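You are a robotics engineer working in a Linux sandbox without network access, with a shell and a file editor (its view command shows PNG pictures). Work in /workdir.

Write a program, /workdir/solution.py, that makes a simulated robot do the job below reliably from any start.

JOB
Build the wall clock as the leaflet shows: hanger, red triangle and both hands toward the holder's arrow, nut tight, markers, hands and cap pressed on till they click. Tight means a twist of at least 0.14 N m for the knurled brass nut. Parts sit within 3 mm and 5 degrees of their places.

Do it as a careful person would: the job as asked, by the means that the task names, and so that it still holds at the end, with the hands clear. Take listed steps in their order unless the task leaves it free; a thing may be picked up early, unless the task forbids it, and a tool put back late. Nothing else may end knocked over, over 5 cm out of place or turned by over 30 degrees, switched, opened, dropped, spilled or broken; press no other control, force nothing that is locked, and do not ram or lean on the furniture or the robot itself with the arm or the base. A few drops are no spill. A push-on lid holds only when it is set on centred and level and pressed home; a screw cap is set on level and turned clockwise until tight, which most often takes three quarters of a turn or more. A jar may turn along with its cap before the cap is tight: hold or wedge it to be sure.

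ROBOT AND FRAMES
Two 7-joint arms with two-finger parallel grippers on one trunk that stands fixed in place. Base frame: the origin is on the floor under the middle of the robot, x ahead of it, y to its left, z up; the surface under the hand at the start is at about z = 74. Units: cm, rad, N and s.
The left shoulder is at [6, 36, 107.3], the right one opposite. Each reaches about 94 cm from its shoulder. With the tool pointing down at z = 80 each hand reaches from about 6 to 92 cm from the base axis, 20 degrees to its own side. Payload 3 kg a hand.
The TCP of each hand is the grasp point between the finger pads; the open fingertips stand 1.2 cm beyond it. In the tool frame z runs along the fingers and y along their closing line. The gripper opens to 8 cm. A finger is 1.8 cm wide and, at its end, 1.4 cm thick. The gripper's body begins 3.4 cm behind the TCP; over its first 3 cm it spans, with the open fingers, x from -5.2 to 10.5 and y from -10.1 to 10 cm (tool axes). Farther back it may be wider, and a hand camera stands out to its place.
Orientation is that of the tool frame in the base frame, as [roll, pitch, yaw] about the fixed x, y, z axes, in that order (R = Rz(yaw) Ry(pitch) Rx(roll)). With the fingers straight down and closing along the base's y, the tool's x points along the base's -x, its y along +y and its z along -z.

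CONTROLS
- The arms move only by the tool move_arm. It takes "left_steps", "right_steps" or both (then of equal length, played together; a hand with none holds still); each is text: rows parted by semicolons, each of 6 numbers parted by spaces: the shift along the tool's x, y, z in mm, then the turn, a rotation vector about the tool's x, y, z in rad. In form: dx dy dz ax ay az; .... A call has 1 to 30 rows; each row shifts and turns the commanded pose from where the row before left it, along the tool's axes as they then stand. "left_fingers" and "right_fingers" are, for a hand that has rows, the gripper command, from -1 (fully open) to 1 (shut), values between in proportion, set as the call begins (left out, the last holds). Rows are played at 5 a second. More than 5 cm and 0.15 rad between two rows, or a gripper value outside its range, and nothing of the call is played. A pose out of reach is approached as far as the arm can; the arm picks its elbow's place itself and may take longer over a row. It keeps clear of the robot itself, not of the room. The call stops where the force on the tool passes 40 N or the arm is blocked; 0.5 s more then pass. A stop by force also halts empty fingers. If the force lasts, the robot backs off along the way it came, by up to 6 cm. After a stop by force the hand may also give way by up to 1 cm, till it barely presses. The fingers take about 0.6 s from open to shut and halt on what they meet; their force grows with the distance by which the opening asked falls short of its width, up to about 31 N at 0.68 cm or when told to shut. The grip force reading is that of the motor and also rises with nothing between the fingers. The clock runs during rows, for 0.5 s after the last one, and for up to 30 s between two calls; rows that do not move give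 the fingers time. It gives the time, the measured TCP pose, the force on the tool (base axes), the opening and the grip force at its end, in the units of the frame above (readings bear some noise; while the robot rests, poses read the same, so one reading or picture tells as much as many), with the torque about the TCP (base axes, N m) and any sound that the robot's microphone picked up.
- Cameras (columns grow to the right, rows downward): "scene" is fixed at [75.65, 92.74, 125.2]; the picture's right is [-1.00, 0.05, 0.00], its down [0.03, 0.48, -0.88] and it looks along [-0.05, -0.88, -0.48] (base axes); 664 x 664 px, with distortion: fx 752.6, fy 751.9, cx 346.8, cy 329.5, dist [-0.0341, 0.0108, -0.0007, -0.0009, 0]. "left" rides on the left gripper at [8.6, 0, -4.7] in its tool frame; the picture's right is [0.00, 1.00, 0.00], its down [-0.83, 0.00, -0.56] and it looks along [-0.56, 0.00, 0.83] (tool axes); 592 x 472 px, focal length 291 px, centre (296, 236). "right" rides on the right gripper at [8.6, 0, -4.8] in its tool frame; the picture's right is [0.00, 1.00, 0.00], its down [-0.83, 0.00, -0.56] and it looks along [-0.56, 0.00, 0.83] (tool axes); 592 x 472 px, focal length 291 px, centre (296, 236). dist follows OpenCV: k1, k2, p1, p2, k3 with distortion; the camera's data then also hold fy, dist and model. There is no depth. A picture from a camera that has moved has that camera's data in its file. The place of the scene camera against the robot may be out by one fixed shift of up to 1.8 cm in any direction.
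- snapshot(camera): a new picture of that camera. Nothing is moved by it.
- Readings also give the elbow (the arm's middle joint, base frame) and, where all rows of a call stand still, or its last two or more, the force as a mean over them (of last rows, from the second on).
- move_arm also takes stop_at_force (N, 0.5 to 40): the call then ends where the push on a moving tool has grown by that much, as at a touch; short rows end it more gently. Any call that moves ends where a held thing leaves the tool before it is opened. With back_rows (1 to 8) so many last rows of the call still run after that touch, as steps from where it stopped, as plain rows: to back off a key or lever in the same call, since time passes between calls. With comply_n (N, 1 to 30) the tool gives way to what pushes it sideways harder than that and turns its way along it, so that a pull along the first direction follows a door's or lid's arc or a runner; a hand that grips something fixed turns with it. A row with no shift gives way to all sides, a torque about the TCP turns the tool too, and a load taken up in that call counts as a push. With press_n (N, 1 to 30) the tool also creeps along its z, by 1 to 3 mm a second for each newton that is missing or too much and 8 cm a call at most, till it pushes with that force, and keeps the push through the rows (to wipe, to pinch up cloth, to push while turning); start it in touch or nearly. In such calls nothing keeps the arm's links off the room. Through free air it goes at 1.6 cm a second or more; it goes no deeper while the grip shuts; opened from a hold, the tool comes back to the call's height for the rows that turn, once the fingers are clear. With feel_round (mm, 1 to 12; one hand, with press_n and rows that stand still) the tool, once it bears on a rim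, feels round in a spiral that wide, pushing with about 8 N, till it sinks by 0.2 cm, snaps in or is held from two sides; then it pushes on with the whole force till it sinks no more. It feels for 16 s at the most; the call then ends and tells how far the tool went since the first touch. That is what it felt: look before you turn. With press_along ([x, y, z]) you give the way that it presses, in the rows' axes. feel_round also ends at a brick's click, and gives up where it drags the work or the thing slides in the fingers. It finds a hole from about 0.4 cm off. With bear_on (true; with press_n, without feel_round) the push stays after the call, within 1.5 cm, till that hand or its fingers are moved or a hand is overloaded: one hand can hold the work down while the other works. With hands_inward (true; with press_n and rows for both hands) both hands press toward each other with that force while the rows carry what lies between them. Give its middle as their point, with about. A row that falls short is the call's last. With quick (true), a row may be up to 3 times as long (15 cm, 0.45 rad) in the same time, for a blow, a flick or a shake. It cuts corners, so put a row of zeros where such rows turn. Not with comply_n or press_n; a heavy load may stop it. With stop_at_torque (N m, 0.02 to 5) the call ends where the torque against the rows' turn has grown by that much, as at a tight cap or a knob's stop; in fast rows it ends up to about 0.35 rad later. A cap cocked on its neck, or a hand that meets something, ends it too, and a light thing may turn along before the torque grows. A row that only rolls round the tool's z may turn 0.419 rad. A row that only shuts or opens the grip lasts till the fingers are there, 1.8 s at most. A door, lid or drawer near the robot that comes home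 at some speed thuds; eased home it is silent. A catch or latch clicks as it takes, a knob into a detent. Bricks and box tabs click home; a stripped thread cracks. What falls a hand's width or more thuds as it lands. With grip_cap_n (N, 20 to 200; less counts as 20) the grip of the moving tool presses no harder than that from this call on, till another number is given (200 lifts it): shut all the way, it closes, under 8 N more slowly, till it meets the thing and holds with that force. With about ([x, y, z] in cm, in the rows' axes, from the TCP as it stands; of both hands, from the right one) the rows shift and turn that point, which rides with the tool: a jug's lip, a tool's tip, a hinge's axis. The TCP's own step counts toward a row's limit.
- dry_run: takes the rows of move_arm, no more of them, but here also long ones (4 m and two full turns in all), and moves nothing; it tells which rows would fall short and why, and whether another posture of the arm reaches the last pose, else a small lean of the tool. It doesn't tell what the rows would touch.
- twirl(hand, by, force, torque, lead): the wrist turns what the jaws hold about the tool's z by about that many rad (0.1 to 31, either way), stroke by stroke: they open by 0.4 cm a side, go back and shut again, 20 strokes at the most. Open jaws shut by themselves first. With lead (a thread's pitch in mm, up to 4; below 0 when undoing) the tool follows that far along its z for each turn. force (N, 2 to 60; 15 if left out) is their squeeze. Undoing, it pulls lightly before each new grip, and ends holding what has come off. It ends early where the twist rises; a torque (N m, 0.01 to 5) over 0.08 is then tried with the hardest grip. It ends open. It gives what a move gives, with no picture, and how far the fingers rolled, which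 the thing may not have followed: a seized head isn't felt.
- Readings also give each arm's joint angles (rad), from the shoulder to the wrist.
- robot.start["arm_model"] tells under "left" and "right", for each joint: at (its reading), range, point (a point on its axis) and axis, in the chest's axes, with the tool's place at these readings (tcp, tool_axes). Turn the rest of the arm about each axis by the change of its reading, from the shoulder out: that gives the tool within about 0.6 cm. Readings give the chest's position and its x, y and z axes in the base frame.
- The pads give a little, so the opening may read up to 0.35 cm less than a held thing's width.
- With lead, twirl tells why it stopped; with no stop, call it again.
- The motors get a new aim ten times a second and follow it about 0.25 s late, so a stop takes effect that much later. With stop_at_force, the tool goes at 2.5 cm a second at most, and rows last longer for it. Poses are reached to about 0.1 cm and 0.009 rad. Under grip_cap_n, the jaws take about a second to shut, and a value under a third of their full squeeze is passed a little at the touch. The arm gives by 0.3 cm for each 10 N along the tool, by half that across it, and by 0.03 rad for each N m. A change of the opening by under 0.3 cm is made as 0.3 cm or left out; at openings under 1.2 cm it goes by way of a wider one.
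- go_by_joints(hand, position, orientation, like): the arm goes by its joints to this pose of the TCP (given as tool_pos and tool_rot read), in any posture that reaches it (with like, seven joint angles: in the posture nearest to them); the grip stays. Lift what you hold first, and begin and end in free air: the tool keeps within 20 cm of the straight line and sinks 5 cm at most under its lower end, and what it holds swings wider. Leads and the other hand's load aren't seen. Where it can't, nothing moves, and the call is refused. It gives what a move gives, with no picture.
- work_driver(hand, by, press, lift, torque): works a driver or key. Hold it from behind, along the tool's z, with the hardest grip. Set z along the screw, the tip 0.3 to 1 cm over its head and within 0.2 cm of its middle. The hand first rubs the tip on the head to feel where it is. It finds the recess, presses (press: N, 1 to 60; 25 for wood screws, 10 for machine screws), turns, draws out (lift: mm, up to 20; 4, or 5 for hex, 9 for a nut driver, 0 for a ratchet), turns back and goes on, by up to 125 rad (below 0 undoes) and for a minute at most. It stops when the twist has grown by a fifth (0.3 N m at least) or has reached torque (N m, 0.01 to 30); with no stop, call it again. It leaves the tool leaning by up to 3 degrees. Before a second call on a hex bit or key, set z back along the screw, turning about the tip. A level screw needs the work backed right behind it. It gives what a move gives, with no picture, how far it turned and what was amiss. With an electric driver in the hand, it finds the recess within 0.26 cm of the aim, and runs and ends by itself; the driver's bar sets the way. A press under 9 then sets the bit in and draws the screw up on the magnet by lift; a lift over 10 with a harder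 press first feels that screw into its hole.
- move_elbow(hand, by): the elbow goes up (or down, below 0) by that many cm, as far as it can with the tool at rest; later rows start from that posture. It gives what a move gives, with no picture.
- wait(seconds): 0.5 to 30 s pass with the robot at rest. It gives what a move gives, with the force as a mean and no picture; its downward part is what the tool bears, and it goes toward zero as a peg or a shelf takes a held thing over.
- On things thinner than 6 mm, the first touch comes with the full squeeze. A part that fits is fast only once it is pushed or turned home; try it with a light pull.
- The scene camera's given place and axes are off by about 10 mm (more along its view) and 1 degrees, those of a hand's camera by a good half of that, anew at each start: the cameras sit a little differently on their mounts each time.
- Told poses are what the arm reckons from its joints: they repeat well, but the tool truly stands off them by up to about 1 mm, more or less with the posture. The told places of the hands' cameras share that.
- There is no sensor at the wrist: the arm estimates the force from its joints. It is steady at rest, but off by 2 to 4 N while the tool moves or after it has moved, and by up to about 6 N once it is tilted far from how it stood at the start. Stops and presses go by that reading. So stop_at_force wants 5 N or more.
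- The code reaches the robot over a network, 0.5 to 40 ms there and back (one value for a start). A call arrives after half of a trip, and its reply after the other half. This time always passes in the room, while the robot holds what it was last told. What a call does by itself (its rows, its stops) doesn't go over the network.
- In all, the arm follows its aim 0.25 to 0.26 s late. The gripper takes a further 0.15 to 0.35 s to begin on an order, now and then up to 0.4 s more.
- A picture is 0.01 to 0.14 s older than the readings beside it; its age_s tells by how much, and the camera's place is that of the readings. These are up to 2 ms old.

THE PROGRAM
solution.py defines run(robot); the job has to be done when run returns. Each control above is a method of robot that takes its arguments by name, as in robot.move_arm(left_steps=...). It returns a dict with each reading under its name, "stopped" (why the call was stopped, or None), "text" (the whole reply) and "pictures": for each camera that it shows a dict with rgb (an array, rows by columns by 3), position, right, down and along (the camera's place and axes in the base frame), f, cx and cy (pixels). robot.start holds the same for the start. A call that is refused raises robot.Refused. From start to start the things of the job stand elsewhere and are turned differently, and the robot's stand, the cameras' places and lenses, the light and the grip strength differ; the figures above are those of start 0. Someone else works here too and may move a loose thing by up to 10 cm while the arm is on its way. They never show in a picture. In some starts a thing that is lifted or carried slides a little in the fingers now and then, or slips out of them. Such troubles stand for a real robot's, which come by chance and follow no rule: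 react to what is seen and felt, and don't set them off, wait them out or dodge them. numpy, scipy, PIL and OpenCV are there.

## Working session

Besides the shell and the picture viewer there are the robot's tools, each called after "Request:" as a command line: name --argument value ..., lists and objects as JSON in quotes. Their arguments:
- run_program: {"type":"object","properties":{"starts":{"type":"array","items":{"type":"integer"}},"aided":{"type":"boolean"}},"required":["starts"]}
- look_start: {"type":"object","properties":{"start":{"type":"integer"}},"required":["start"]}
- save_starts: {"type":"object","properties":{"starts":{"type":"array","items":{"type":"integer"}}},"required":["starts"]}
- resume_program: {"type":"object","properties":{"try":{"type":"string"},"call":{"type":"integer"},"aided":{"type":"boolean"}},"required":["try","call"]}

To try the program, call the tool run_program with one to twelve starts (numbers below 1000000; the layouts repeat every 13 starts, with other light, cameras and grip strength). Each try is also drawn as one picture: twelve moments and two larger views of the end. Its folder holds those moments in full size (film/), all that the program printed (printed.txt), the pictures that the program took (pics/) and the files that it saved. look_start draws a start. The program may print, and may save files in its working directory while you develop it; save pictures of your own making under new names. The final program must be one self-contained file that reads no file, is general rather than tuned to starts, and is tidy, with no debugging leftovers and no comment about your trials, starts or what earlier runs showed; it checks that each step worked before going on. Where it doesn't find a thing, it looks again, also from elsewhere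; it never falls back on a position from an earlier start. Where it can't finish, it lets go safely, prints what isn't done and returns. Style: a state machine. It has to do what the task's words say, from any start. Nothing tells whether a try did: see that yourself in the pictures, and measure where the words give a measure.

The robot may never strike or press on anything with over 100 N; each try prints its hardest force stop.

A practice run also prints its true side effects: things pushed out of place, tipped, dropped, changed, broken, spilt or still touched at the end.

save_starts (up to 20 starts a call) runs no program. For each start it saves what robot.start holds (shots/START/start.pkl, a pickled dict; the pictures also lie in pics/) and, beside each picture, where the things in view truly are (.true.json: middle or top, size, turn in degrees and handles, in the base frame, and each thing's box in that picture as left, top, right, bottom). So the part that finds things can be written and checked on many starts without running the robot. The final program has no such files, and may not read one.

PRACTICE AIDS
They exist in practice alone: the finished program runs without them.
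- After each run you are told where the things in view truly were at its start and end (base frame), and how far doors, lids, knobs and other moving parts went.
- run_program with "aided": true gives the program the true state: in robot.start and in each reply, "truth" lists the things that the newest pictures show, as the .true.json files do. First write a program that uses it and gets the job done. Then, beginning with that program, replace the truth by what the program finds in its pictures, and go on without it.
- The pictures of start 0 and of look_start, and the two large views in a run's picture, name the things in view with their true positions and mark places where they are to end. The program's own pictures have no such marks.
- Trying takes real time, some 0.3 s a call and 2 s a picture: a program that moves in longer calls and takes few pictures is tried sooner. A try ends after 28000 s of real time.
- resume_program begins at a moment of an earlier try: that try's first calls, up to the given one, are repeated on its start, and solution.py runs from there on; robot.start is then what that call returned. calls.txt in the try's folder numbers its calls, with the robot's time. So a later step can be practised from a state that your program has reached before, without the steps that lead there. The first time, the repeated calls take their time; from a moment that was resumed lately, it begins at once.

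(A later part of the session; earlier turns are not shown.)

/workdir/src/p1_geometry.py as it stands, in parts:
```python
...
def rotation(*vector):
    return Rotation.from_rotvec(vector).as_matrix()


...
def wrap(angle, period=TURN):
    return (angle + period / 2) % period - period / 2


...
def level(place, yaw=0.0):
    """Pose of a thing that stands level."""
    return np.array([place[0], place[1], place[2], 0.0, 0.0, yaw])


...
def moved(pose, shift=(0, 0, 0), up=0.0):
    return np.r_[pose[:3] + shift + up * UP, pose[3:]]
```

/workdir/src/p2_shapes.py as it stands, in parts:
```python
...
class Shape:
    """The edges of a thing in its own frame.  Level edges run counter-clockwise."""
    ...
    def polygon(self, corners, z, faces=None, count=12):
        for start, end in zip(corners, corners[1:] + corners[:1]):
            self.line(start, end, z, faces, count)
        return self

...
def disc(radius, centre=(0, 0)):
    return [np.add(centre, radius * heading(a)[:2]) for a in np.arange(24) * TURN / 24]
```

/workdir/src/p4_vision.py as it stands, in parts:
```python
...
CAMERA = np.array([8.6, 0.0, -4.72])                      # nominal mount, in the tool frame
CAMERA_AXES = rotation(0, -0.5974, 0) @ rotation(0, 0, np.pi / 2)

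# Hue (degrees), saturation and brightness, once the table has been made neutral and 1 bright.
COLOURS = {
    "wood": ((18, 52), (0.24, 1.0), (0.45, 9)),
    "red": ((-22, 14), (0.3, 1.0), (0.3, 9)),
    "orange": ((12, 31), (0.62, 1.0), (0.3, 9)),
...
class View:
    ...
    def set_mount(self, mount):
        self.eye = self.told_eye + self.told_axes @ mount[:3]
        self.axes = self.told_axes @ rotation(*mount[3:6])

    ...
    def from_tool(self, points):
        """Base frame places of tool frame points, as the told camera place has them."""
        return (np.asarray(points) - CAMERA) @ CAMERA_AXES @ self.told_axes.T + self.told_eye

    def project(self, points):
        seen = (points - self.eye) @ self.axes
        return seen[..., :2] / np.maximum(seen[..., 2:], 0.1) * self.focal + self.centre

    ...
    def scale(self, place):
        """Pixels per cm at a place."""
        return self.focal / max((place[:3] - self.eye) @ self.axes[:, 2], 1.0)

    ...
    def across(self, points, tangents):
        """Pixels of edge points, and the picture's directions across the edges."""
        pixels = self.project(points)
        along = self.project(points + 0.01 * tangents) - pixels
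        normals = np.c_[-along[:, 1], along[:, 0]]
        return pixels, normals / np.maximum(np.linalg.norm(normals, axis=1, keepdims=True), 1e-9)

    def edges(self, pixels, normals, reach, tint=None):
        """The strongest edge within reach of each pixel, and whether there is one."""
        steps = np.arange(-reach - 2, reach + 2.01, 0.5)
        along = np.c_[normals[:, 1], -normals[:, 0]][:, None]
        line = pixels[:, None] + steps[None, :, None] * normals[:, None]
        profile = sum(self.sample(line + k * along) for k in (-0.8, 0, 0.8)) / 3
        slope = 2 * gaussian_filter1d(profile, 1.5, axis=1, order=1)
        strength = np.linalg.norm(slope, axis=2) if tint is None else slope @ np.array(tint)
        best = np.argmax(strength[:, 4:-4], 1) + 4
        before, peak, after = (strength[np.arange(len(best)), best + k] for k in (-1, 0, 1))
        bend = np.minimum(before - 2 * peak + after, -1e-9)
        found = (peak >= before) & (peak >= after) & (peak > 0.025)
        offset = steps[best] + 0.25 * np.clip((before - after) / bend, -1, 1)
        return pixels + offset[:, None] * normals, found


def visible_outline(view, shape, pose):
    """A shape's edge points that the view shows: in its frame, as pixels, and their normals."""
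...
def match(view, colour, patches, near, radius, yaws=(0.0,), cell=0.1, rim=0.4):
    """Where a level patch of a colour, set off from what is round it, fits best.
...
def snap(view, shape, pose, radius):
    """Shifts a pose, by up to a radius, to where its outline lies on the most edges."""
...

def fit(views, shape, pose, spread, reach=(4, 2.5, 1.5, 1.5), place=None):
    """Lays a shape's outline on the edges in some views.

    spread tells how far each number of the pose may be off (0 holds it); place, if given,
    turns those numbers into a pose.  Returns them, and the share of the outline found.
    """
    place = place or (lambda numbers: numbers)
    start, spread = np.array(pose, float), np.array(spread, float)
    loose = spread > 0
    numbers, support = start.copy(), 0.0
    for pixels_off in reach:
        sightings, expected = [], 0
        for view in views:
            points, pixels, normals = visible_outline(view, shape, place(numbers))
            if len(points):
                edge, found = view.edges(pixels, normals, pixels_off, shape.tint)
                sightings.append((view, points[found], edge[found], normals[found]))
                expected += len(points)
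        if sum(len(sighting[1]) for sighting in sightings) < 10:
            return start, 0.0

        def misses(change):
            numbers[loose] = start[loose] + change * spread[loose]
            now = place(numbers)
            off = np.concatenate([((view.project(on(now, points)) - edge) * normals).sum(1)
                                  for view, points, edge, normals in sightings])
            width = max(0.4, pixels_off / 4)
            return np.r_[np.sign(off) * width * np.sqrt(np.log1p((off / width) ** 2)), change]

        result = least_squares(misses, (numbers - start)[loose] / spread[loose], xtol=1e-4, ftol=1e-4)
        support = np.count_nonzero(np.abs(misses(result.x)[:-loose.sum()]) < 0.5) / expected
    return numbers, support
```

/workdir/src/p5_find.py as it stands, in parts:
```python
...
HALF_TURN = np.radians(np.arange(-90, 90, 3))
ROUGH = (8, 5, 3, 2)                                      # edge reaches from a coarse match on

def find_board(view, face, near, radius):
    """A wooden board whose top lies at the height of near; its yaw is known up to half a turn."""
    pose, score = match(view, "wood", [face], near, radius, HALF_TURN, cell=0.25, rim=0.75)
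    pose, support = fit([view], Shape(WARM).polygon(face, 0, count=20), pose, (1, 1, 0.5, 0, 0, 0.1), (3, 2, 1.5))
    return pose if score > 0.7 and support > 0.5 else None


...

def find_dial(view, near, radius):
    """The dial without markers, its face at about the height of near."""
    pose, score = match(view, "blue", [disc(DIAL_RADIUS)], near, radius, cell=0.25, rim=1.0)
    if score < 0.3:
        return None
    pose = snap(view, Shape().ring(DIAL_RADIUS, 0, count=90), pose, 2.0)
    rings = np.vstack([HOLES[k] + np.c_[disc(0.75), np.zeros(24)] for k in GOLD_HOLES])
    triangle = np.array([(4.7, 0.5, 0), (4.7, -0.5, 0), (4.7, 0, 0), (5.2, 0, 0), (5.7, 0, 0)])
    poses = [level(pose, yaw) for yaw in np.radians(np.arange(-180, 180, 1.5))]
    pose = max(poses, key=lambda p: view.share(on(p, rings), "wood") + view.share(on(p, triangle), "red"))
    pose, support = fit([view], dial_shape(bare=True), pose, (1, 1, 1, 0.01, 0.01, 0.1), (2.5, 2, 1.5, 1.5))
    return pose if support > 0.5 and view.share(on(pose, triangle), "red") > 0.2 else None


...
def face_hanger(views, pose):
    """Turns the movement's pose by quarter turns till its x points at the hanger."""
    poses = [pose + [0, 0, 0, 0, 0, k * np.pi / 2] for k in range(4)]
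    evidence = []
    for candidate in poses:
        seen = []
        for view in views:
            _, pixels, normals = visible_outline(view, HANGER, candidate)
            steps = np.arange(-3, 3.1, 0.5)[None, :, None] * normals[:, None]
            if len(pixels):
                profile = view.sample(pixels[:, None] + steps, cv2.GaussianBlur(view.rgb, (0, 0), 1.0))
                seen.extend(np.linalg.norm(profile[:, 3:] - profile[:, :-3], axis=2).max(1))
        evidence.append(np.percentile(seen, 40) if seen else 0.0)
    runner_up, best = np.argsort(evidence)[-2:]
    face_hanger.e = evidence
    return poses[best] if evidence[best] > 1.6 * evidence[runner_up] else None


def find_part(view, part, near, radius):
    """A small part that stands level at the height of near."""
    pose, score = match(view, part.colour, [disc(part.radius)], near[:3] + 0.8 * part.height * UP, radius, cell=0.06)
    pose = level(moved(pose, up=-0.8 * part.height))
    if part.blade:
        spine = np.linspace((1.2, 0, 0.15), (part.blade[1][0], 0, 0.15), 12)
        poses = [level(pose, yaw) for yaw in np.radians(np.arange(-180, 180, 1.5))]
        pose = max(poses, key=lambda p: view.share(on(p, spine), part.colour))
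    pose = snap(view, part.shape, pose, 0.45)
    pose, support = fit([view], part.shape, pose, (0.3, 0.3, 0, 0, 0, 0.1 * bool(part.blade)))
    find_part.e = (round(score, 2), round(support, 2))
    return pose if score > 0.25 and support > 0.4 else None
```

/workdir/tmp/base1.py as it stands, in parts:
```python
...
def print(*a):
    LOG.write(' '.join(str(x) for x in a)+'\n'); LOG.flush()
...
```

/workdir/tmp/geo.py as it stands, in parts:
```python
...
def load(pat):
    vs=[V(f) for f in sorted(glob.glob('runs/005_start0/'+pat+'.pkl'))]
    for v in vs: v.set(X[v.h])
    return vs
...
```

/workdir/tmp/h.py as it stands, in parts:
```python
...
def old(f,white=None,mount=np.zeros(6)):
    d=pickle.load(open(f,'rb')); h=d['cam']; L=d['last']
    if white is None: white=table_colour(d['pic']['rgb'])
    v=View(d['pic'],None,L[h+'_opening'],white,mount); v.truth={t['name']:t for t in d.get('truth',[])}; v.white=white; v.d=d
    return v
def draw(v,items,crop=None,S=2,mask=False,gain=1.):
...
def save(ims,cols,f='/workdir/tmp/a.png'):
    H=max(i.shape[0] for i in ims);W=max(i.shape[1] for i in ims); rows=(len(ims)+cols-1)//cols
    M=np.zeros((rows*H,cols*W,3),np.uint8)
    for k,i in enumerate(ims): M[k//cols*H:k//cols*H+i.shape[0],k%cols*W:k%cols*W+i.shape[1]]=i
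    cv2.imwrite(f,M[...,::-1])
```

```bash
cd /workdir; cat > tmp/t4.py <<'E'
from h import *
ims=[]
for s in range(13,25):
    L=old(f'runs/019_start{s}/L0.pkl'); T=L.truth; near=np.array([78,40,74.]); view=L
    pose, score = match(view, "black", [MOVEMENT_FACE], near[:3] + 1.6 * UP, 22, HALF_TURN[15:45], cell=0.15, rim=0.9)
    p1 = snap(view, MOVEMENT_FREE, moved(pose, up=-1.6), 1.2)
    p2, support = fit([view], MOVEMENT_FREE, p1, (1, 1, 0.1, 0, 0, 0.3), ROUGH)
    print(s,pose,round(score,2),p1[:2],p2,round(support,2),T['clock movement']['centre'],T['clock movement']['yaw'])
    ims.append(draw(L,[(MOVEMENT_FREE,p2)],(p2,48),3))
save(ims,6)
E
python tmp/t4.py
```

```text
13 [79.95  39.4   75.6    0.     0.    -0.367] 0.83 [80.101 39.4  ] [79.939 39.441 73.962  0.     0.    -0.385] 0.5 [80.4, 40.3, 77.4] -22.0
14 [85.5   34.75  75.6    0.     0.     0.628] 0.72 [85.803 34.901] [85.821 34.791 73.946  0.     0.     0.715] 0.38 [87.0, 35.8, 77.4] -45.0
15 [87.    37.    75.6    0.     0.    -0.262] 0.66 [87.451 37.   ] [87.462 36.999 73.935  0.     0.    -0.321] 0.73 [86.8, 37.9, 77.4] -18.0
16 [81.75  40.    75.6    0.     0.    -0.052] 0.8 [81.901 40.001] [81.881 40.058 73.942  0.     0.    -0.164] 0.58 [81.7, 41.7, 77.4] -7.0
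17 [83.55  41.65  75.6    0.     0.    -0.576] 0.69 [83.852 41.801] [83.874 41.881 73.938  0.     0.    -0.631] 0.5 [84.4, 42.8, 77.4] -38.0
18 [85.2   33.55  75.6    0.     0.    -0.262] 0.81 [85.502 33.399] [85.577 33.53  73.969  0.     0.    -0.175] 0.33 [86.9, 34.6, 77.4] -16.0
19 [87.6   34.9   75.6    0.     0.    -0.262] 0.76 [88.056 34.749] [88.28  34.702 73.959  0.     0.    -0.241] 0.5 [88.9, 35.9, 77.4] -14.0
20 [86.25  38.5   75.6    0.     0.    -0.052] 0.68 [86.858 38.502] [86.891 38.569 74.002  0.     0.    -0.041] 1.0 [85.5, 40.0, 77.4] -2.0
21 [84.9   34.9   75.6    0.     0.     0.576] 0.7 [85.357 35.051] [85.436 35.086 73.94   0.     0.     0.604] 1.0 [86.3, 35.2, 77.4] -55.0
22 [83.25  42.1   75.6    0.     0.     0.262] 0.74 [83.706 42.254] [83.679 42.23  73.943  0.     0.     0.279] 0.75 [83.4, 43.1, 77.4] 16.0
23 [85.2   34.3   75.6    0.     0.    -0.052] 0.77 [85.652 34.15 ] [85.629 34.194 73.943  0.     0.    -0.077] 0.75 [85.4, 35.6, 77.4] -4.0
24 [86.55  36.1   75.6    0.     0.    -0.262] 0.68 [87.159 36.099] [87.109 36.044 73.947  0.     0.    -0.268] 1.0 [87.1, 37.5, 77.4] -15.0
```

View /workdir/tmp/a.png

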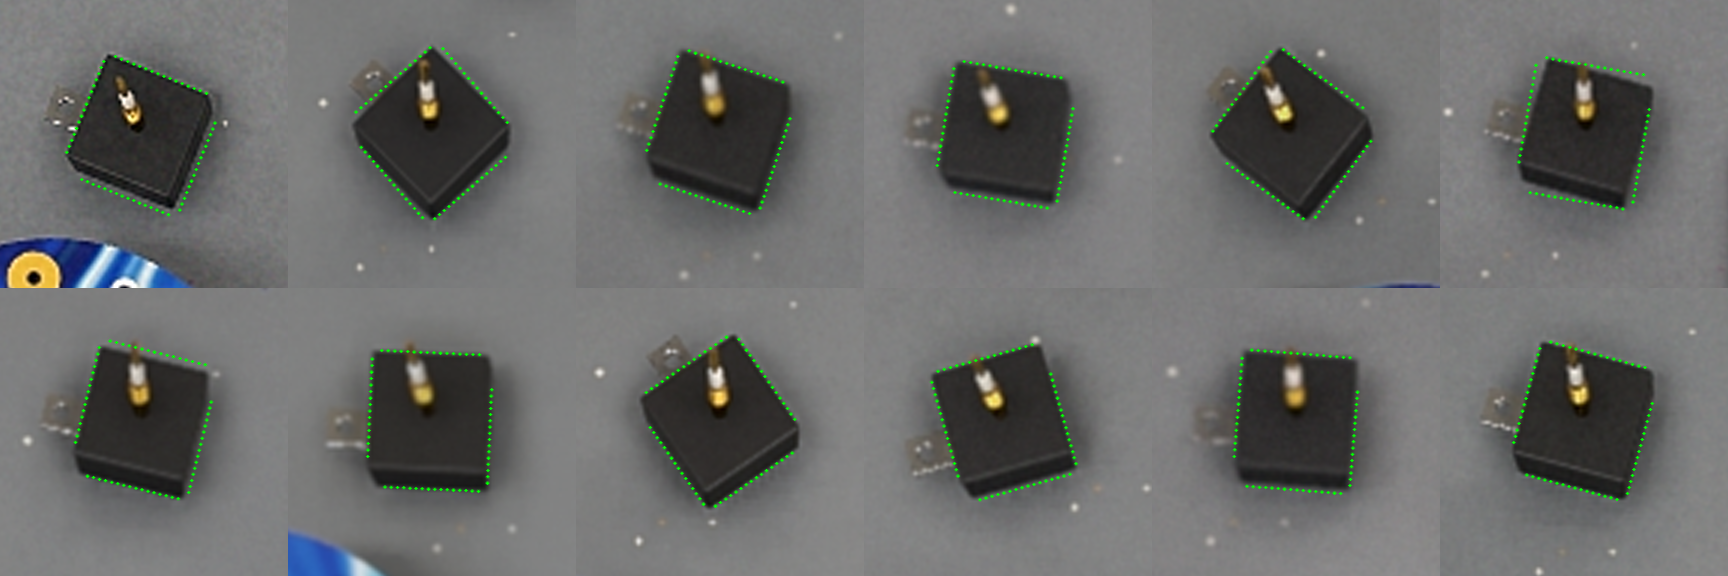

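```bash
cd /workdir; python - <<'E'
s=open('src/p4_vision.py').read()
s=s.replace("width = max(0.4, pixels_off / 4)","width = max(0.7, pixels_off / 2.5)").replace("[:-loose.sum()]) < 0.5)","[:-loose.sum()]) < 0.73)")
open('src/p4_vision.py','w').write(s)
s=open('src/p5_find.py').read()
s=s.replace("(1, 1, 0.1, 0, 0, 0.3), ROUGH","(1, 1, 0.3, 0, 0, 0.3), ROUGH").replace("(1, 1, 0.5, 0, 0, 0.1), (3, 2, 1.5)","(1, 1, 1, 0, 0, 0.1), (5, 3, 2)")
open('src/p5_find.py','w').write(s)
E
python tmp/t3.py
```

```text
13 None None dial [64.1, 42.6, 79.6, 6.2] 6.0 mov [80.5, 39.7, 73.0, -22.0] [80.6, 39.7, 72.2, 68.0] 68.0 [0.033 0.115 0.02  0.027] None None 0.5Traceback (most recent call last):
  File "/workdir/tmp/t3.py", line 13, in <module>
    if b[5]>0: b[5]-=np.pi
       ~^^^
TypeError: 'NoneType' object is not subscriptable
```

```bash
cd /workdir; sed -i 's/if tint is None else slope @ np.array(tint)/if tint is None else -slope @ np.array(tint)/' src/p4_vision.py; python tmp/t3.py
```

```text
13 [75.0, 15.6, 73.3, -0.2] [74.4, 14.8, 73.9, -0.1] dial [64.1, 42.6, 79.6, 6.2] 6.0 mov [80.5, 39.7, 73.0, -22.0] [80.6, 39.7, 72.2, 68.0] 68.0 [0.033 0.115 0.02  0.027] [80.6, -16.7, 73.9, -91.6] [65.1, -15.6, 74.7, 79.6] 0.5
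     0.84/0.92 0.50/1.00 0.89/0.90 0.68/1.00 0.70/0.61 0.81/0.89 0.95/0.62 0.86/0.77 0.86/0.70 0.66/0.88 0.88/0.84 0.79/1.00 0.76/0.91 0.78/0.95
14 [74.1, 15.0, 74.3, -0.4] [75.2, 14.5, 74.6, -0.2] dial [64.6, 37.1, 80.2, -2.3] -2.0 mov [86.3, 34.9, 73.1, 44.4] [86.3, 35.0, 72.7, 44.5] 45.0 [0.017 0.109 0.011 0.015] [82.8, -18.4, 74.8, 82.8] [68.5, -18.8, 75.6, -85.6] 0.5
     0.90/0.92 0.50/0.96 0.79/0.86 0.67/1.00 0.68/0.95 0.78/0.88 0.95/0.57 0.93/0.81 0.88/0.91 0.75/0.81 0.78/0.91 0.69/1.00 0.74/0.97 0.77/0.93
15 [75.1, 15.3, 75.0, -0.2] [74.1, 15.1, 74.8, 0.4] dial [67.9, 44.9, 81.0, -39.3] -39.0 mov [87.9, 37.1, 73.3, -18.3] [87.7, 37.0, 73.3, 71.9] 72.0 [0.021 0.13  0.016 0.017] [82.4, -12.3, 75.1, -87.7] [62.5, -10.9, 75.7, -90.5] 0.5
     0.89/0.90 0.63/1.00 0.78/0.86 0.63/1.00 0.68/0.59 0.79/0.89 0.86/0.60 0.89/0.72 0.85/0.94 0.66/0.90 0.81/0.86 0.71/1.00 0.71/0.92 0.80/0.96
16 [74.1, 14.8, 74.6, -1.4] [74.5, 15.0, 75.2, 0.2] dial [61.5, 40.0, 80.8, -46.3] -45.0 mov [82.3, 40.2, 73.2, -9.2] [82.1, 40.4, 73.1, 81.1] 83.0 [0.014 0.106 0.011 0.016] [81.6, -9.3, 75.1, 87.2] [65.4, -12.0, 75.8, 78.1] 0.5
     0.84/0.90 0.60/1.00 0.88/0.87 0.67/1.00 0.70/0.59 0.75/0.93 0.93/0.61 0.92/0.79 0.83/0.96 0.64/0.81 0.85/0.76 0.85/1.00 0.70/0.92 0.78/0.90
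17 [74.5, 15.2, 74.4, -0.3] [74.9, 15.2, 74.7, -0.3] dial [65.2, 35.6, 80.5, -4.2] -4.0 mov [84.2, 42.0, 73.2, -38.4] [84.1, 42.1, 73.0, 51.5] 52.0 [0.019 0.116 0.015 0.014] [79.3, -18.6, 74.9, -79.8] [62.7, -15.4, 75.5, -86.8] 0.5
     0.85/0.99 0.50/0.87 0.86/0.86 0.66/1.00 0.71/0.95 0.77/0.89 0.94/0.67 0.90/0.61 0.88/0.87 0.74/0.85 0.86/0.87 0.65/1.00 0.74/0.93 0.79/0.92
18 [74.0, 15.2, 73.2, -0.1] [74.7, 14.4, 73.3, 0.0] dial None -39.0 mov [86.0, 33.5, 73.1, -17.6] [86.6, 33.6, 72.1, 74.1] 74.0 [0.031 0.092 0.018 0.022] [82.2, -15.2, 73.8, -90.5] [62.4, -12.3, 74.3, -86.8] 0.5
     0.86/0.99 0.49/0.98 0.86/0.88 0.62/1.00 0.69/0.63 0.78/0.88 0.93/0.66 0.87/0.77 0.85/0.48 0.63/0.63 0.88/0.78 0.69/1.00 0.77/0.72 0.78/0.93
19 [74.1, 15.2, 74.2, 0.1] [74.6, 14.7, 74.1, 0.5] dial [61.9, 43.4, 80.6, -14.9] -15.0 mov [88.7, 34.9, 73.1, -14.0] [89.0, 34.8, 72.8, 76.5] 76.0 [0.032 0.2   0.011 0.013] [79.2, -19.5, 74.0, 87.8] [63.7, -14.6, 74.8, -82.8] 0.5
     0.82/1.00 0.42/0.98 0.91/0.90 0.55/1.00 0.73/0.66 0.76/0.89 0.93/0.69 0.90/0.70 0.83/0.71 0.67/0.77 0.90/0.78 0.67/1.00 0.76/0.87 0.81/0.86
20 None [74.1, 14.4, 75.1, -0.6] dial [68.8, 45.4, 82.3, 27.0] 27.0 mov [86.9, 38.6, 74.0, -2.4] [86.3, 38.7, 74.7, 87.6] 88.0 [0.016 0.166 0.008 0.014] [82.6, -15.4, 75.1, -86.8] [67.6, -14.9, 75.9, 86.4] 0.5
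     0.85/0.90 0.56/1.00 0.84/0.86 0.54/1.00 0.65/0.87 0.70/0.90 0.96/0.59 0.94/0.75 0.86/0.92 0.72/0.87 0.80/0.84 0.73/1.00 0.73/0.92 0.76/1.00
21 [74.0, 15.6, 75.1, -0.3] [73.4, 15.0, 75.6, 0.2] dial [65.9, 42.1, 81.7, -8.9] -9.0 mov [85.6, 35.1, 73.7, 34.5] [85.4, 34.8, 73.9, 34.5] 35.0 [0.089 0.02  0.013 0.019] [80.3, -15.4, 75.5, 87.9] [64.0, -14.6, 76.4, -73.1] 0.5
     0.90/0.84 0.62/0.88 0.75/0.83 0.66/1.00 0.68/0.63 0.76/0.90 0.89/0.67 0.91/0.77 0.78/0.91 0.73/0.85 0.74/0.59 0.74/1.00 0.68/0.90 0.75/0.93
22 [74.4, 15.3, 75.0, 0.3] None dial [59.1, 44.8, 80.8, -9.5] -10.0 mov [84.0, 42.4, 73.5, 16.1] [83.8, 42.3, 73.4, 106.0] 106.0 [0.021 0.158 0.016 0.016] [78.2, -18.8, 75.7, 80.5] [60.8, -14.4, 76.3, -88.6] 0.5
     0.89/0.90 0.55/1.00 0.79/0.85 0.66/1.00 0.69/0.92 0.75/0.91 0.90/0.67 0.92/0.76 0.79/0.59 0.72/0.73 0.73/0.57 0.79/0.93 0.69/0.84 0.74/0.91
23 [74.4, 14.9, 75.1, -0.2] [74.5, 14.4, 73.0, -0.5] dial [66.7, 47.2, 81.0, -34.7] -35.0 mov [86.0, 34.2, 73.4, -4.3] [85.7, 34.2, 73.5, 85.9] 86.0 [0.016 0.106 0.02  0.016] [72.0, -20.4, 73.2, -91.3] [60.5, -13.6, 73.9, -90.0] 0.5
     0.73/0.89 0.65/0.81 0.91/0.95 0.46/1.00 0.75/0.48 0.74/0.89 0.91/0.76 0.87/0.48 0.74/0.47 0.53/0.48 0.19/0.47 0.60/0.45 0.75/0.63 0.80/0.75
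24 [74.3, 14.7, 75.6, 0.1] None dial [65.6, 46.1, 81.3, -20.9] -21.0 mov [87.2, 36.1, 73.7, -15.3] [86.9, 36.0, 73.9, 74.8] 75.0 [0.023 0.144 0.017 0.014] [80.9, -15.4, 75.8, -77.7] [63.3, -12.4, 76.5, 80.0] 0.5
     0.89/0.94 0.64/0.98 0.74/0.84 0.75/1.00 0.67/0.93 0.74/0.91 0.88/0.58 0.93/0.72 0.74/0.64 0.73/0.60 0.69/0.45 0.76/0.79 0.61/0.89 0.74/0.94
```

View /workdir/tmp/a.png

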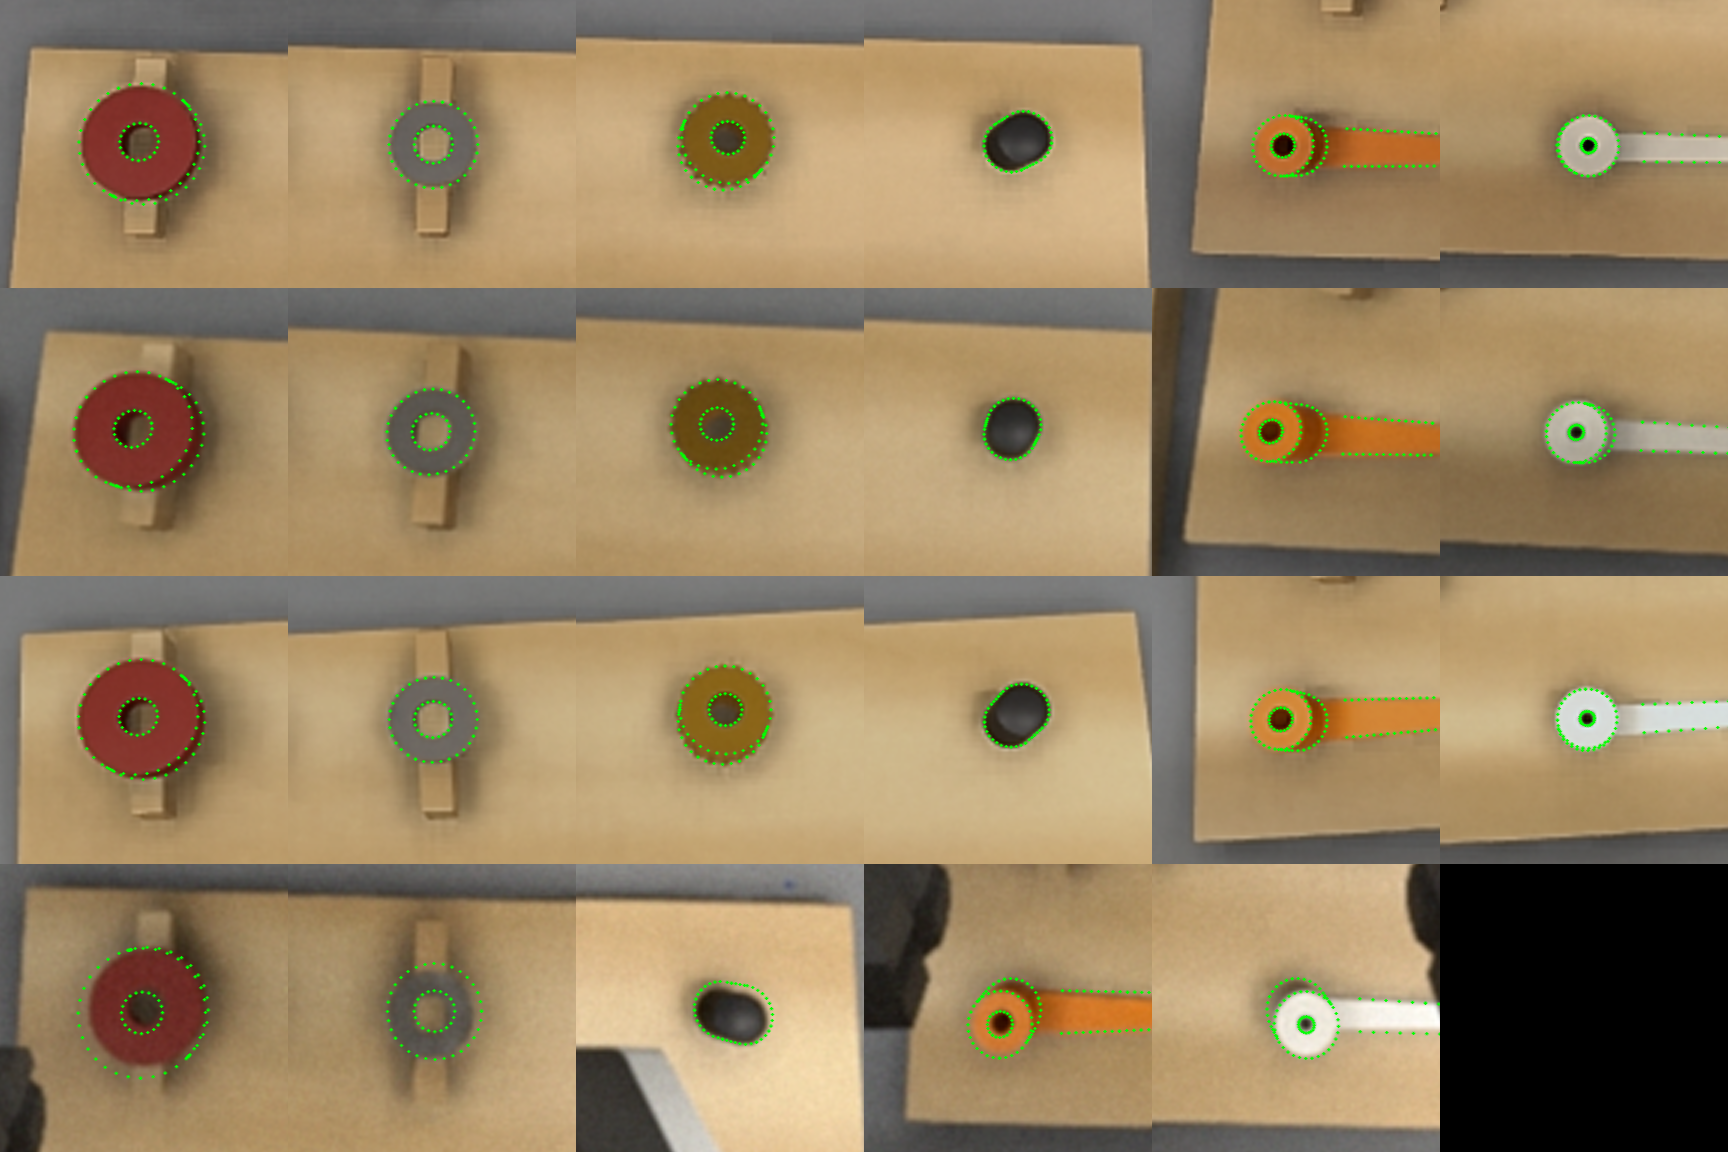

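```bash
cd /workdir; cat > tmp/t4.py <<'E'
from h import *
for s in range(13,25):
  for n in ('L0','R0'):
    view=old(f'runs/019_start{s}/{n}.pkl'); near=np.array([72,15,74.87]); face=HOLDER_FACE
    pose, score = match(view, "wood", [face], near, 20, HALF_TURN, cell=0.25, rim=0.75)
    pose, support = fit([view], Shape(WARM).polygon(face, 0, count=20), pose, (1, 1, 1, 0, 0, 0.1), (5, 3, 2))
    arrow, sa = match(view, "red", [disc(0.7)], pose[:3], 11, rim=1.0, cell=0.2)
    print(s,n,'%.2f %.2f %.2f'%(score,support,sa),np.round(pose[[0,1,2,5]],1),arrow[:2],end=' | ')
  print()
E
python tmp/t4.py
```

```text
13 L0 0.92 1.00 0.80 [75.  15.6 73.3 -0. ] [84.791 15.363] | 13 R0 0.95 1.00 0.83 [74.4 14.8 73.9 -0. ] [84.24 14.84] | 
14 L0 0.97 1.00 0.82 [74.1 15.  74.3 -0. ] [83.909 14.798] | 14 R0 0.96 1.00 0.84 [75.2 14.5 74.6 -0. ] [84.989 14.501] | 
15 L0 0.93 1.00 0.75 [75.1 15.3 75.  -0. ] [84.915 15.097] | 15 R0 0.95 1.00 0.84 [74.1 15.1 74.8  0. ] [83.946 15.299] | 
16 L0 0.92 1.00 0.79 [74.1 14.8 74.6 -0. ] [83.92  14.414] | 16 R0 0.90 1.00 0.81 [74.5 15.  75.2  0. ] [84.271 14.977] | 
17 L0 0.94 0.94 0.82 [74.5 15.2 74.4 -0. ] [84.32  14.987] | 17 R0 0.96 1.00 0.84 [74.9 15.2 74.7 -0. ] [84.678 15.243] | 
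18 L0 0.92 1.00 0.81 [74.  15.2 73.2 -0. ] [83.789 15.017] | 18 R0 0.93 1.00 0.83 [74.7 14.4 73.3  0. ] [84.55  14.563] | 
19 L0 0.96 1.00 0.76 [74.1 15.2 74.2  0. ] [83.94  14.972] | 19 R0 0.96 1.00 0.81 [74.6 14.7 74.1  0. ] [84.351 14.928] | 
20 L0 0.70 0.50 0.03 [73.4 13.1 74.9 -1.6] [84.429 13.718] | 20 R0 0.87 1.00 0.79 [74.1 14.4 75.1 -0. ] [83.892 14.428] | 
21 L0 0.94 1.00 0.80 [74.  15.6 75.1 -0. ] [83.803 15.358] | 21 R0 0.73 1.00 0.82 [73.4 15.  75.6  0. ] [83.163 14.981] | 
22 L0 0.93 1.00 0.77 [74.4 15.3 75.   0. ] [84.167 15.072] | 22 R0 0.69 0.50 0.30 [73.5 14.6 74.6 -1.6] [84.521 15.434] | 
23 L0 0.93 1.00 0.77 [74.4 14.9 75.1 -0. ] [84.207 14.741] | 23 R0 0.91 1.00 0.78 [74.5 14.4 73.  -0. ] [84.33  14.399] | 
24 L0 0.70 1.00 0.79 [74.3 14.7 75.6  0. ] [84.076 14.509] | 24 R0 0.69 0.25 0.53 [73.3 15.8 74.9 -1.6] [84.326 15.95 ] | 
```

```bash
cd /workdir; python - <<'E'
s=open('src/p5_find.py').read()
a=s.index('def find_board'); b=s.index('def find_dial')
s=s[:a]+'''def find_board(view, face, near, radius, heights=(0.0,)):
    """A wooden board with its top at the height of near; its yaw is known up to half a turn."""
    pose, score = max((match(view, "wood", [face], near[:3] + height * UP, radius, HALF_TURN, 0.25, 0.75)
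                       for height in heights), key=lambda found: found[1])
    pose, support = fit([view], Shape(WARM).polygon(face, 0, count=20), pose,
                        (1, 1, 0.05 + np.ptp(heights), 0, 0, 0.1), (5, 3, 2))
    return pose if score > 0.7 and support > 0.6 else None


def find_holder(view, near, radius):
    """The holder, with its x along the arrow, in the view of a camera not yet calibrated."""
    pose = find_board(view, HOLDER_FACE, near, radius, heights=(-2, -1, 0, 1, 2))
    if pose is None:
        return None
    for candidate in (pose, pose + [0, 0, 0, 0, 0, np.pi]):
        if view.share(on(candidate, ARROW), "red") > 0.3:
            return level(candidate, wrap(candidate[5]))
    return None


'''+s[b:]
s=s.replace("    face_hanger.e = evidence\n","").replace("    find_part.e = (round(score, 2), round(support, 2))\n","")
s+='''def finger_edges(opening):
    """Points and tangents, in the tool frame, on the edges of the dark finger pads."""
    share = np.linspace(0, 1, 6)[:, None]
    points, tangents = [], []
    for side in (1, -1):
        for start, end in np.array(PAD_EDGES) + [0, opening / 2, 0]:
            points.append((start + share * (end - start)) * [1, side, 1])
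            tangents.append(np.tile((end - start) * [side, 1, side], (len(share), 1)))
    return np.vstack(points), np.vstack(tangents)


def calibrate(views, holder, mount):
    """Finds a camera's mount error, and the holder's pose, from the holder's and the pads' edges.

    Returns both, and the share of those edges that they explain.
    """
    numbers = np.r_[mount, holder]
    for holder_reach, pad_reach in ((3, 0), (1.6, 0), (0.8, 0), (0.3, 0), (0.2, 10), (0.2, 5), (0.15, 3), (0.15, 2)):
        sightings, expected = [], 0
        for view in views:
            view.set_mount(numbers)
            points, pixels, normals = visible_outline(view, HOLDER, numbers[6:])
            reach = max(2.0, holder_reach * view.scale(numbers[6:]))
            if len(points):
                edge, found = view.edges(pixels, normals, reach, WARM)
                sightings.append((view, True, points[found], edge[found], normals[found], reach))
                expected += len(points)
            if pad_reach:
                points, tangents = finger_edges(view.opening)
                points, ahead = view.from_tool(points), view.from_tool(points + tangents)
                pixels, normals = view.across(points, ahead - points)
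                edge, found = view.edges(pixels, normals, pad_reach, DARK)
                sightings.append((view, False, points[found], edge[found], normals[found], pad_reach))
                expected += len(points)

        def misses(trial):
            parts = []
            for view, of_holder, points, edge, normals, reach in sightings:
                view.set_mount(trial)
                off = ((view.project(on(trial[6:], points) if of_holder else points) - edge) * normals).sum(1)
                parts.append(softened(off * (0.5 if of_holder else 1.0), max(0.3, reach / 7)))
            return np.concatenate(parts)

        numbers = least_squares(misses, numbers, x_scale=[1, 1, 1, 0.03, 0.03, 0.03] * 2, ftol=1e-5).x
    return numbers[:6], numbers[6:], np.count_nonzero(np.abs(misses(numbers)) < 0.45) / expected


'''
open('src/p5_find.py','w').write(s)
s=open('src/p4_vision.py').read()
s=s.replace('''            width = max(0.7, pixels_off / 2.5)
            return np.r_[np.sign(off) * width * np.sqrt(np.log1p((off / width) ** 2)), change]
''','''            return np.r_[softened(off, max(0.7, pixels_off / 2.5)), change]
''')
s=s.replace('''def fit(views, shape, pose, spread, reach=(4, 2.5, 1.5, 1.5), place=None):
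    """Lays a shape's outline on the edges in some views.

    spread tells how far each number of the pose may be off (0 holds it); place, if given,
    turns those numbers into a pose.  Returns them, and the share of the outline found.
    """
    place = place or (lambda numbers: numbers)
''','''def softened(misses, width):
    """Misses shrunk beyond a width, so that stray edges weigh little in a least squares fit."""
    return np.sign(misses) * width * np.sqrt(np.log1p((misses / width) ** 2))


def fit(views, shape, pose, spread, reach=(4, 2.5, 1.5, 1.5)):
    """Lays a shape's outline on the edges in some views.

    spread tells how far each number of the pose may be off (0 holds it).  Returns the pose
    and the share of the outline that was found.
    """
''').replace("place(numbers))","numbers)").replace("            now = place(numbers)\n","").replace("on(now, points)","on(numbers, points)")
s=s.replace('''CAMERA_AXES = rotation(0, -0.5974, 0) @ rotation(0, 0, np.pi / 2)
''','''CAMERA_AXES = rotation(0, -0.5974, 0) @ rotation(0, 0, np.pi / 2)
PAD_EDGES = [((0.709, 0.75, 1.094), (0.709, 0.25, 1.094)),            # y counts from the pad's face
             ((0.915, 0.94, -0.35), (0.915, 0.94, 0.65)),
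             ((-0.65, 0.801, -0.613), (0.6, 0.801, -0.613)),
             ((-0.863, 0.25, -0.559), (-0.863, 0.65, -0.559))]
''')
open('src/p4_vision.py','w').write(s)
E
cat > tmp/t5.py <<'E'
from h import *
ref=pickle.load(open('tmp/cal1.pkl','rb'))
for R in ('runs/006_start1','runs/006_start2','runs/006_start3','runs/006_start4','runs/006_start11'):
    for h in ('left','right'):
        fs=sorted(glob.glob(f'{R}/{h}_h*.pkl'))+sorted(glob.glob(f'{R}/{h}_f[0-3].pkl'))
        vs=[old(f,np.float32([125,125,125])) for f in fs]; t=time.time()
        m,H,s=calibrate(vs,level([75,15.6,74.87],.02),np.zeros(6))
        r=ref.get((R,h),np.zeros(12))
        print(R[-2:],h,m[:3],np.degrees(m[3:]),H[:3],np.degrees(H[3:]),'%.2f %.1fs'%(s,time.time()-t),m[:3]-r[:3])
E
python tmp/t5.py
```

```text
t1 left [ 0.039 -0.103  0.881] [-0.027 -0.088  0.197] [74.278 15.013 74.854] [0.053 0.063 0.029] 0.99 0.5s [ 0.003 -0.001 -0.003]
t1 right [-0.64  -0.025 -0.325] [ 0.24  -0.422 -0.811] [74.14  14.988 74.722] [-0.139  0.035  0.087] 0.99 0.4s [ 0.008 -0.001 -0.004]
t2 left [ 0.044  0.019 -1.109] [ 0.568 -0.191  0.11 ] [74.259 14.937 74.877] [-0.024 -0.011 -0.012] 0.99 0.4s [-0.005 -0.001 -0.001]
t2 right [-0.149  0.111  0.702] [0.393 0.039 0.145] [74.281 15.036 74.822] [-0.031 -0.022 -0.106] 0.99 0.4s [0.001 0.001 0.001]
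t3 left [0.008 0.105 0.219] [ 0.317 -0.282  0.022] [74.273 15.109 74.879] [ 0.14  -0.11  -0.011] 0.99 0.4s [ 0.    -0.003 -0.004]
t3 right [ 0.297 -0.356  0.485] [ 0.424 -0.049  0.015] [74.352 14.898 74.847] [ 0.007 -0.215 -0.121] 0.99 0.4s [ 0.004 -0.002  0.   ]
t4 left [ 0.669  0.106 -0.852] [ 0.389  0.038 -0.105] [74.273 14.948 74.937] [-0.108  0.033  0.082] 0.98 0.5s [-0.009 -0.002 -0.002]
t4 right [0.146 0.398 0.201] [-0.636  0.292  0.219] [74.307 14.965 74.836] [-0.085  0.072 -0.116] 0.99 0.4s [ 0.002 -0.002 -0.   ]
11 left [ 0.    -0.664  0.288] [-0.322  0.499  0.301] [74.263 14.982 74.856] [-0.069 -0.169 -0.046] 0.99 0.4s [-0.004 -0.001  0.   ]
11 right [-0.686 -0.022  0.315] [-0.177  0.319 -0.631] [74.31  14.912 74.886] [-0.041 -0.199 -0.089] 0.98 0.4s [-0.003 -0.002  0.003]
```

```bash
cd /workdir; for r in 013 014 015; do echo == $r; grep -v -E ' go |truth' runs/${r}_start0/log.txt | cut -c1-150 | tail -32 | head -32; done | head -90; grep -c . runs/015_start0/calls.txt
```

```text
== 013
    fingers rolled: 7.994 | strokes: 4 [73.0, 14.9, 79.73] [-3.138, -0.01, 1.41] [0.1, 0.06, 0.04] 284.9
[1.41  0.01  0.004] [0.072, 0.86, 0.284, 1.532, -0.316, 0.798, -1.246]
[0.13, 0.24, -0.01]
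      torque [-0.06, 0.38, 0.02]
      torque [0.03, 0.11, 0.11]
      torque [0.09, 0.34, 0.11]
      torque [0.21, 0.21, 0.0]
      torque [0.05, 0.06, 0.05]
      torque [0.25, 0.21, 0.0]
      torque [0.14, 0.35, 0.04]
      torque [0.11, 0.18, 0.13]
      torque [0.15, 0.31, 0.05]
      torque [0.06, 0.14, -0.07]
      torque [0.08, 0.24, -0.03]
      torque [0.02, 0.19, 0.04]
      torque [0.03, 0.18, -0.06]
      torque [0.18, 0.17, 0.07]
      torque [-0.07, 0.06, -0.03]
      torque [-0.01, 0.09, 0.02]
      torque [-0.05, 0.24, -0.08]
      torque [0.04, 0.33, 0.05]
      torque [0.06, 0.24, -0.01]
      torque [0.09, 0.09, -0.04]
      torque [-0.05, 0.16, 0.07]
      torque [0.04, 0.15, 0.05]
      torque [0.09, 0.11, 0.05]
      torque [0.22, 0.1, -0.04]
      torque [-0.14, 0.1, 0.05]
      torque [-0.03, 0.1, 0.2]
      torque [-0.04, 0.03, 0.15]
      torque [0.04, 0.22, 0.09]
== 014
[0.03, 0.02, 0.02, 0.02]
      torque [0.16, 0.16]
      torque [0.08, 0.07]
      torque [0.17, 0.17]
      torque [0.07, 0.06]
      torque [0.05, 0.04]
      torque [0.14, 0.13]
      torque [0.05, 0.04]
      torque [-0.01, 0.0]
      torque [0.13, 0.14]
      torque [0.17, 0.17]
      torque [0.2, 0.22]
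      torque [0.22, 0.21]
      torque [0.14, 0.13]
      torque [0.14, 0.12]
      torque [0.21, 0.2]
      torque [0.1, 0.09]
      torque [0.03, 0.05]
      torque [0.04, 0.07]
      torque [0.14, 0.1]
      torque [0.15, 0.15]
      torque [0.2, 0.2]
      torque [0.03, 0.02]
      torque [0.13, 0.13]
      torque [0.08, 0.08]
      torque [0.1, 0.1]
      torque [0.11, 0.13]
      torque [0.02, -0.01]
      torque [0.07, 0.04]
      torque [0.09, 0.09]
      torque [0.01, 0.02]
[-0.02, -0.01, -0.02, -0.02]
== 015
      torque 0.15
      torque 0.06
      torque 0.0
      torque 0.13
      torque 0.33
      torque 0.29
      torque 0.2
      torque 0.16
      torque 0.2
      torque 0.04
      torque 0.04
      torque 0.02
      torque 0.0
      torque 0.34
      torque 0.32
      torque 0.24
      torque 0.18
      torque 0.22
      torque 0.12
      torque 0.04
      torque -0.05
      torque 0.3
      torque 0.29
      torque 0.3
340
```

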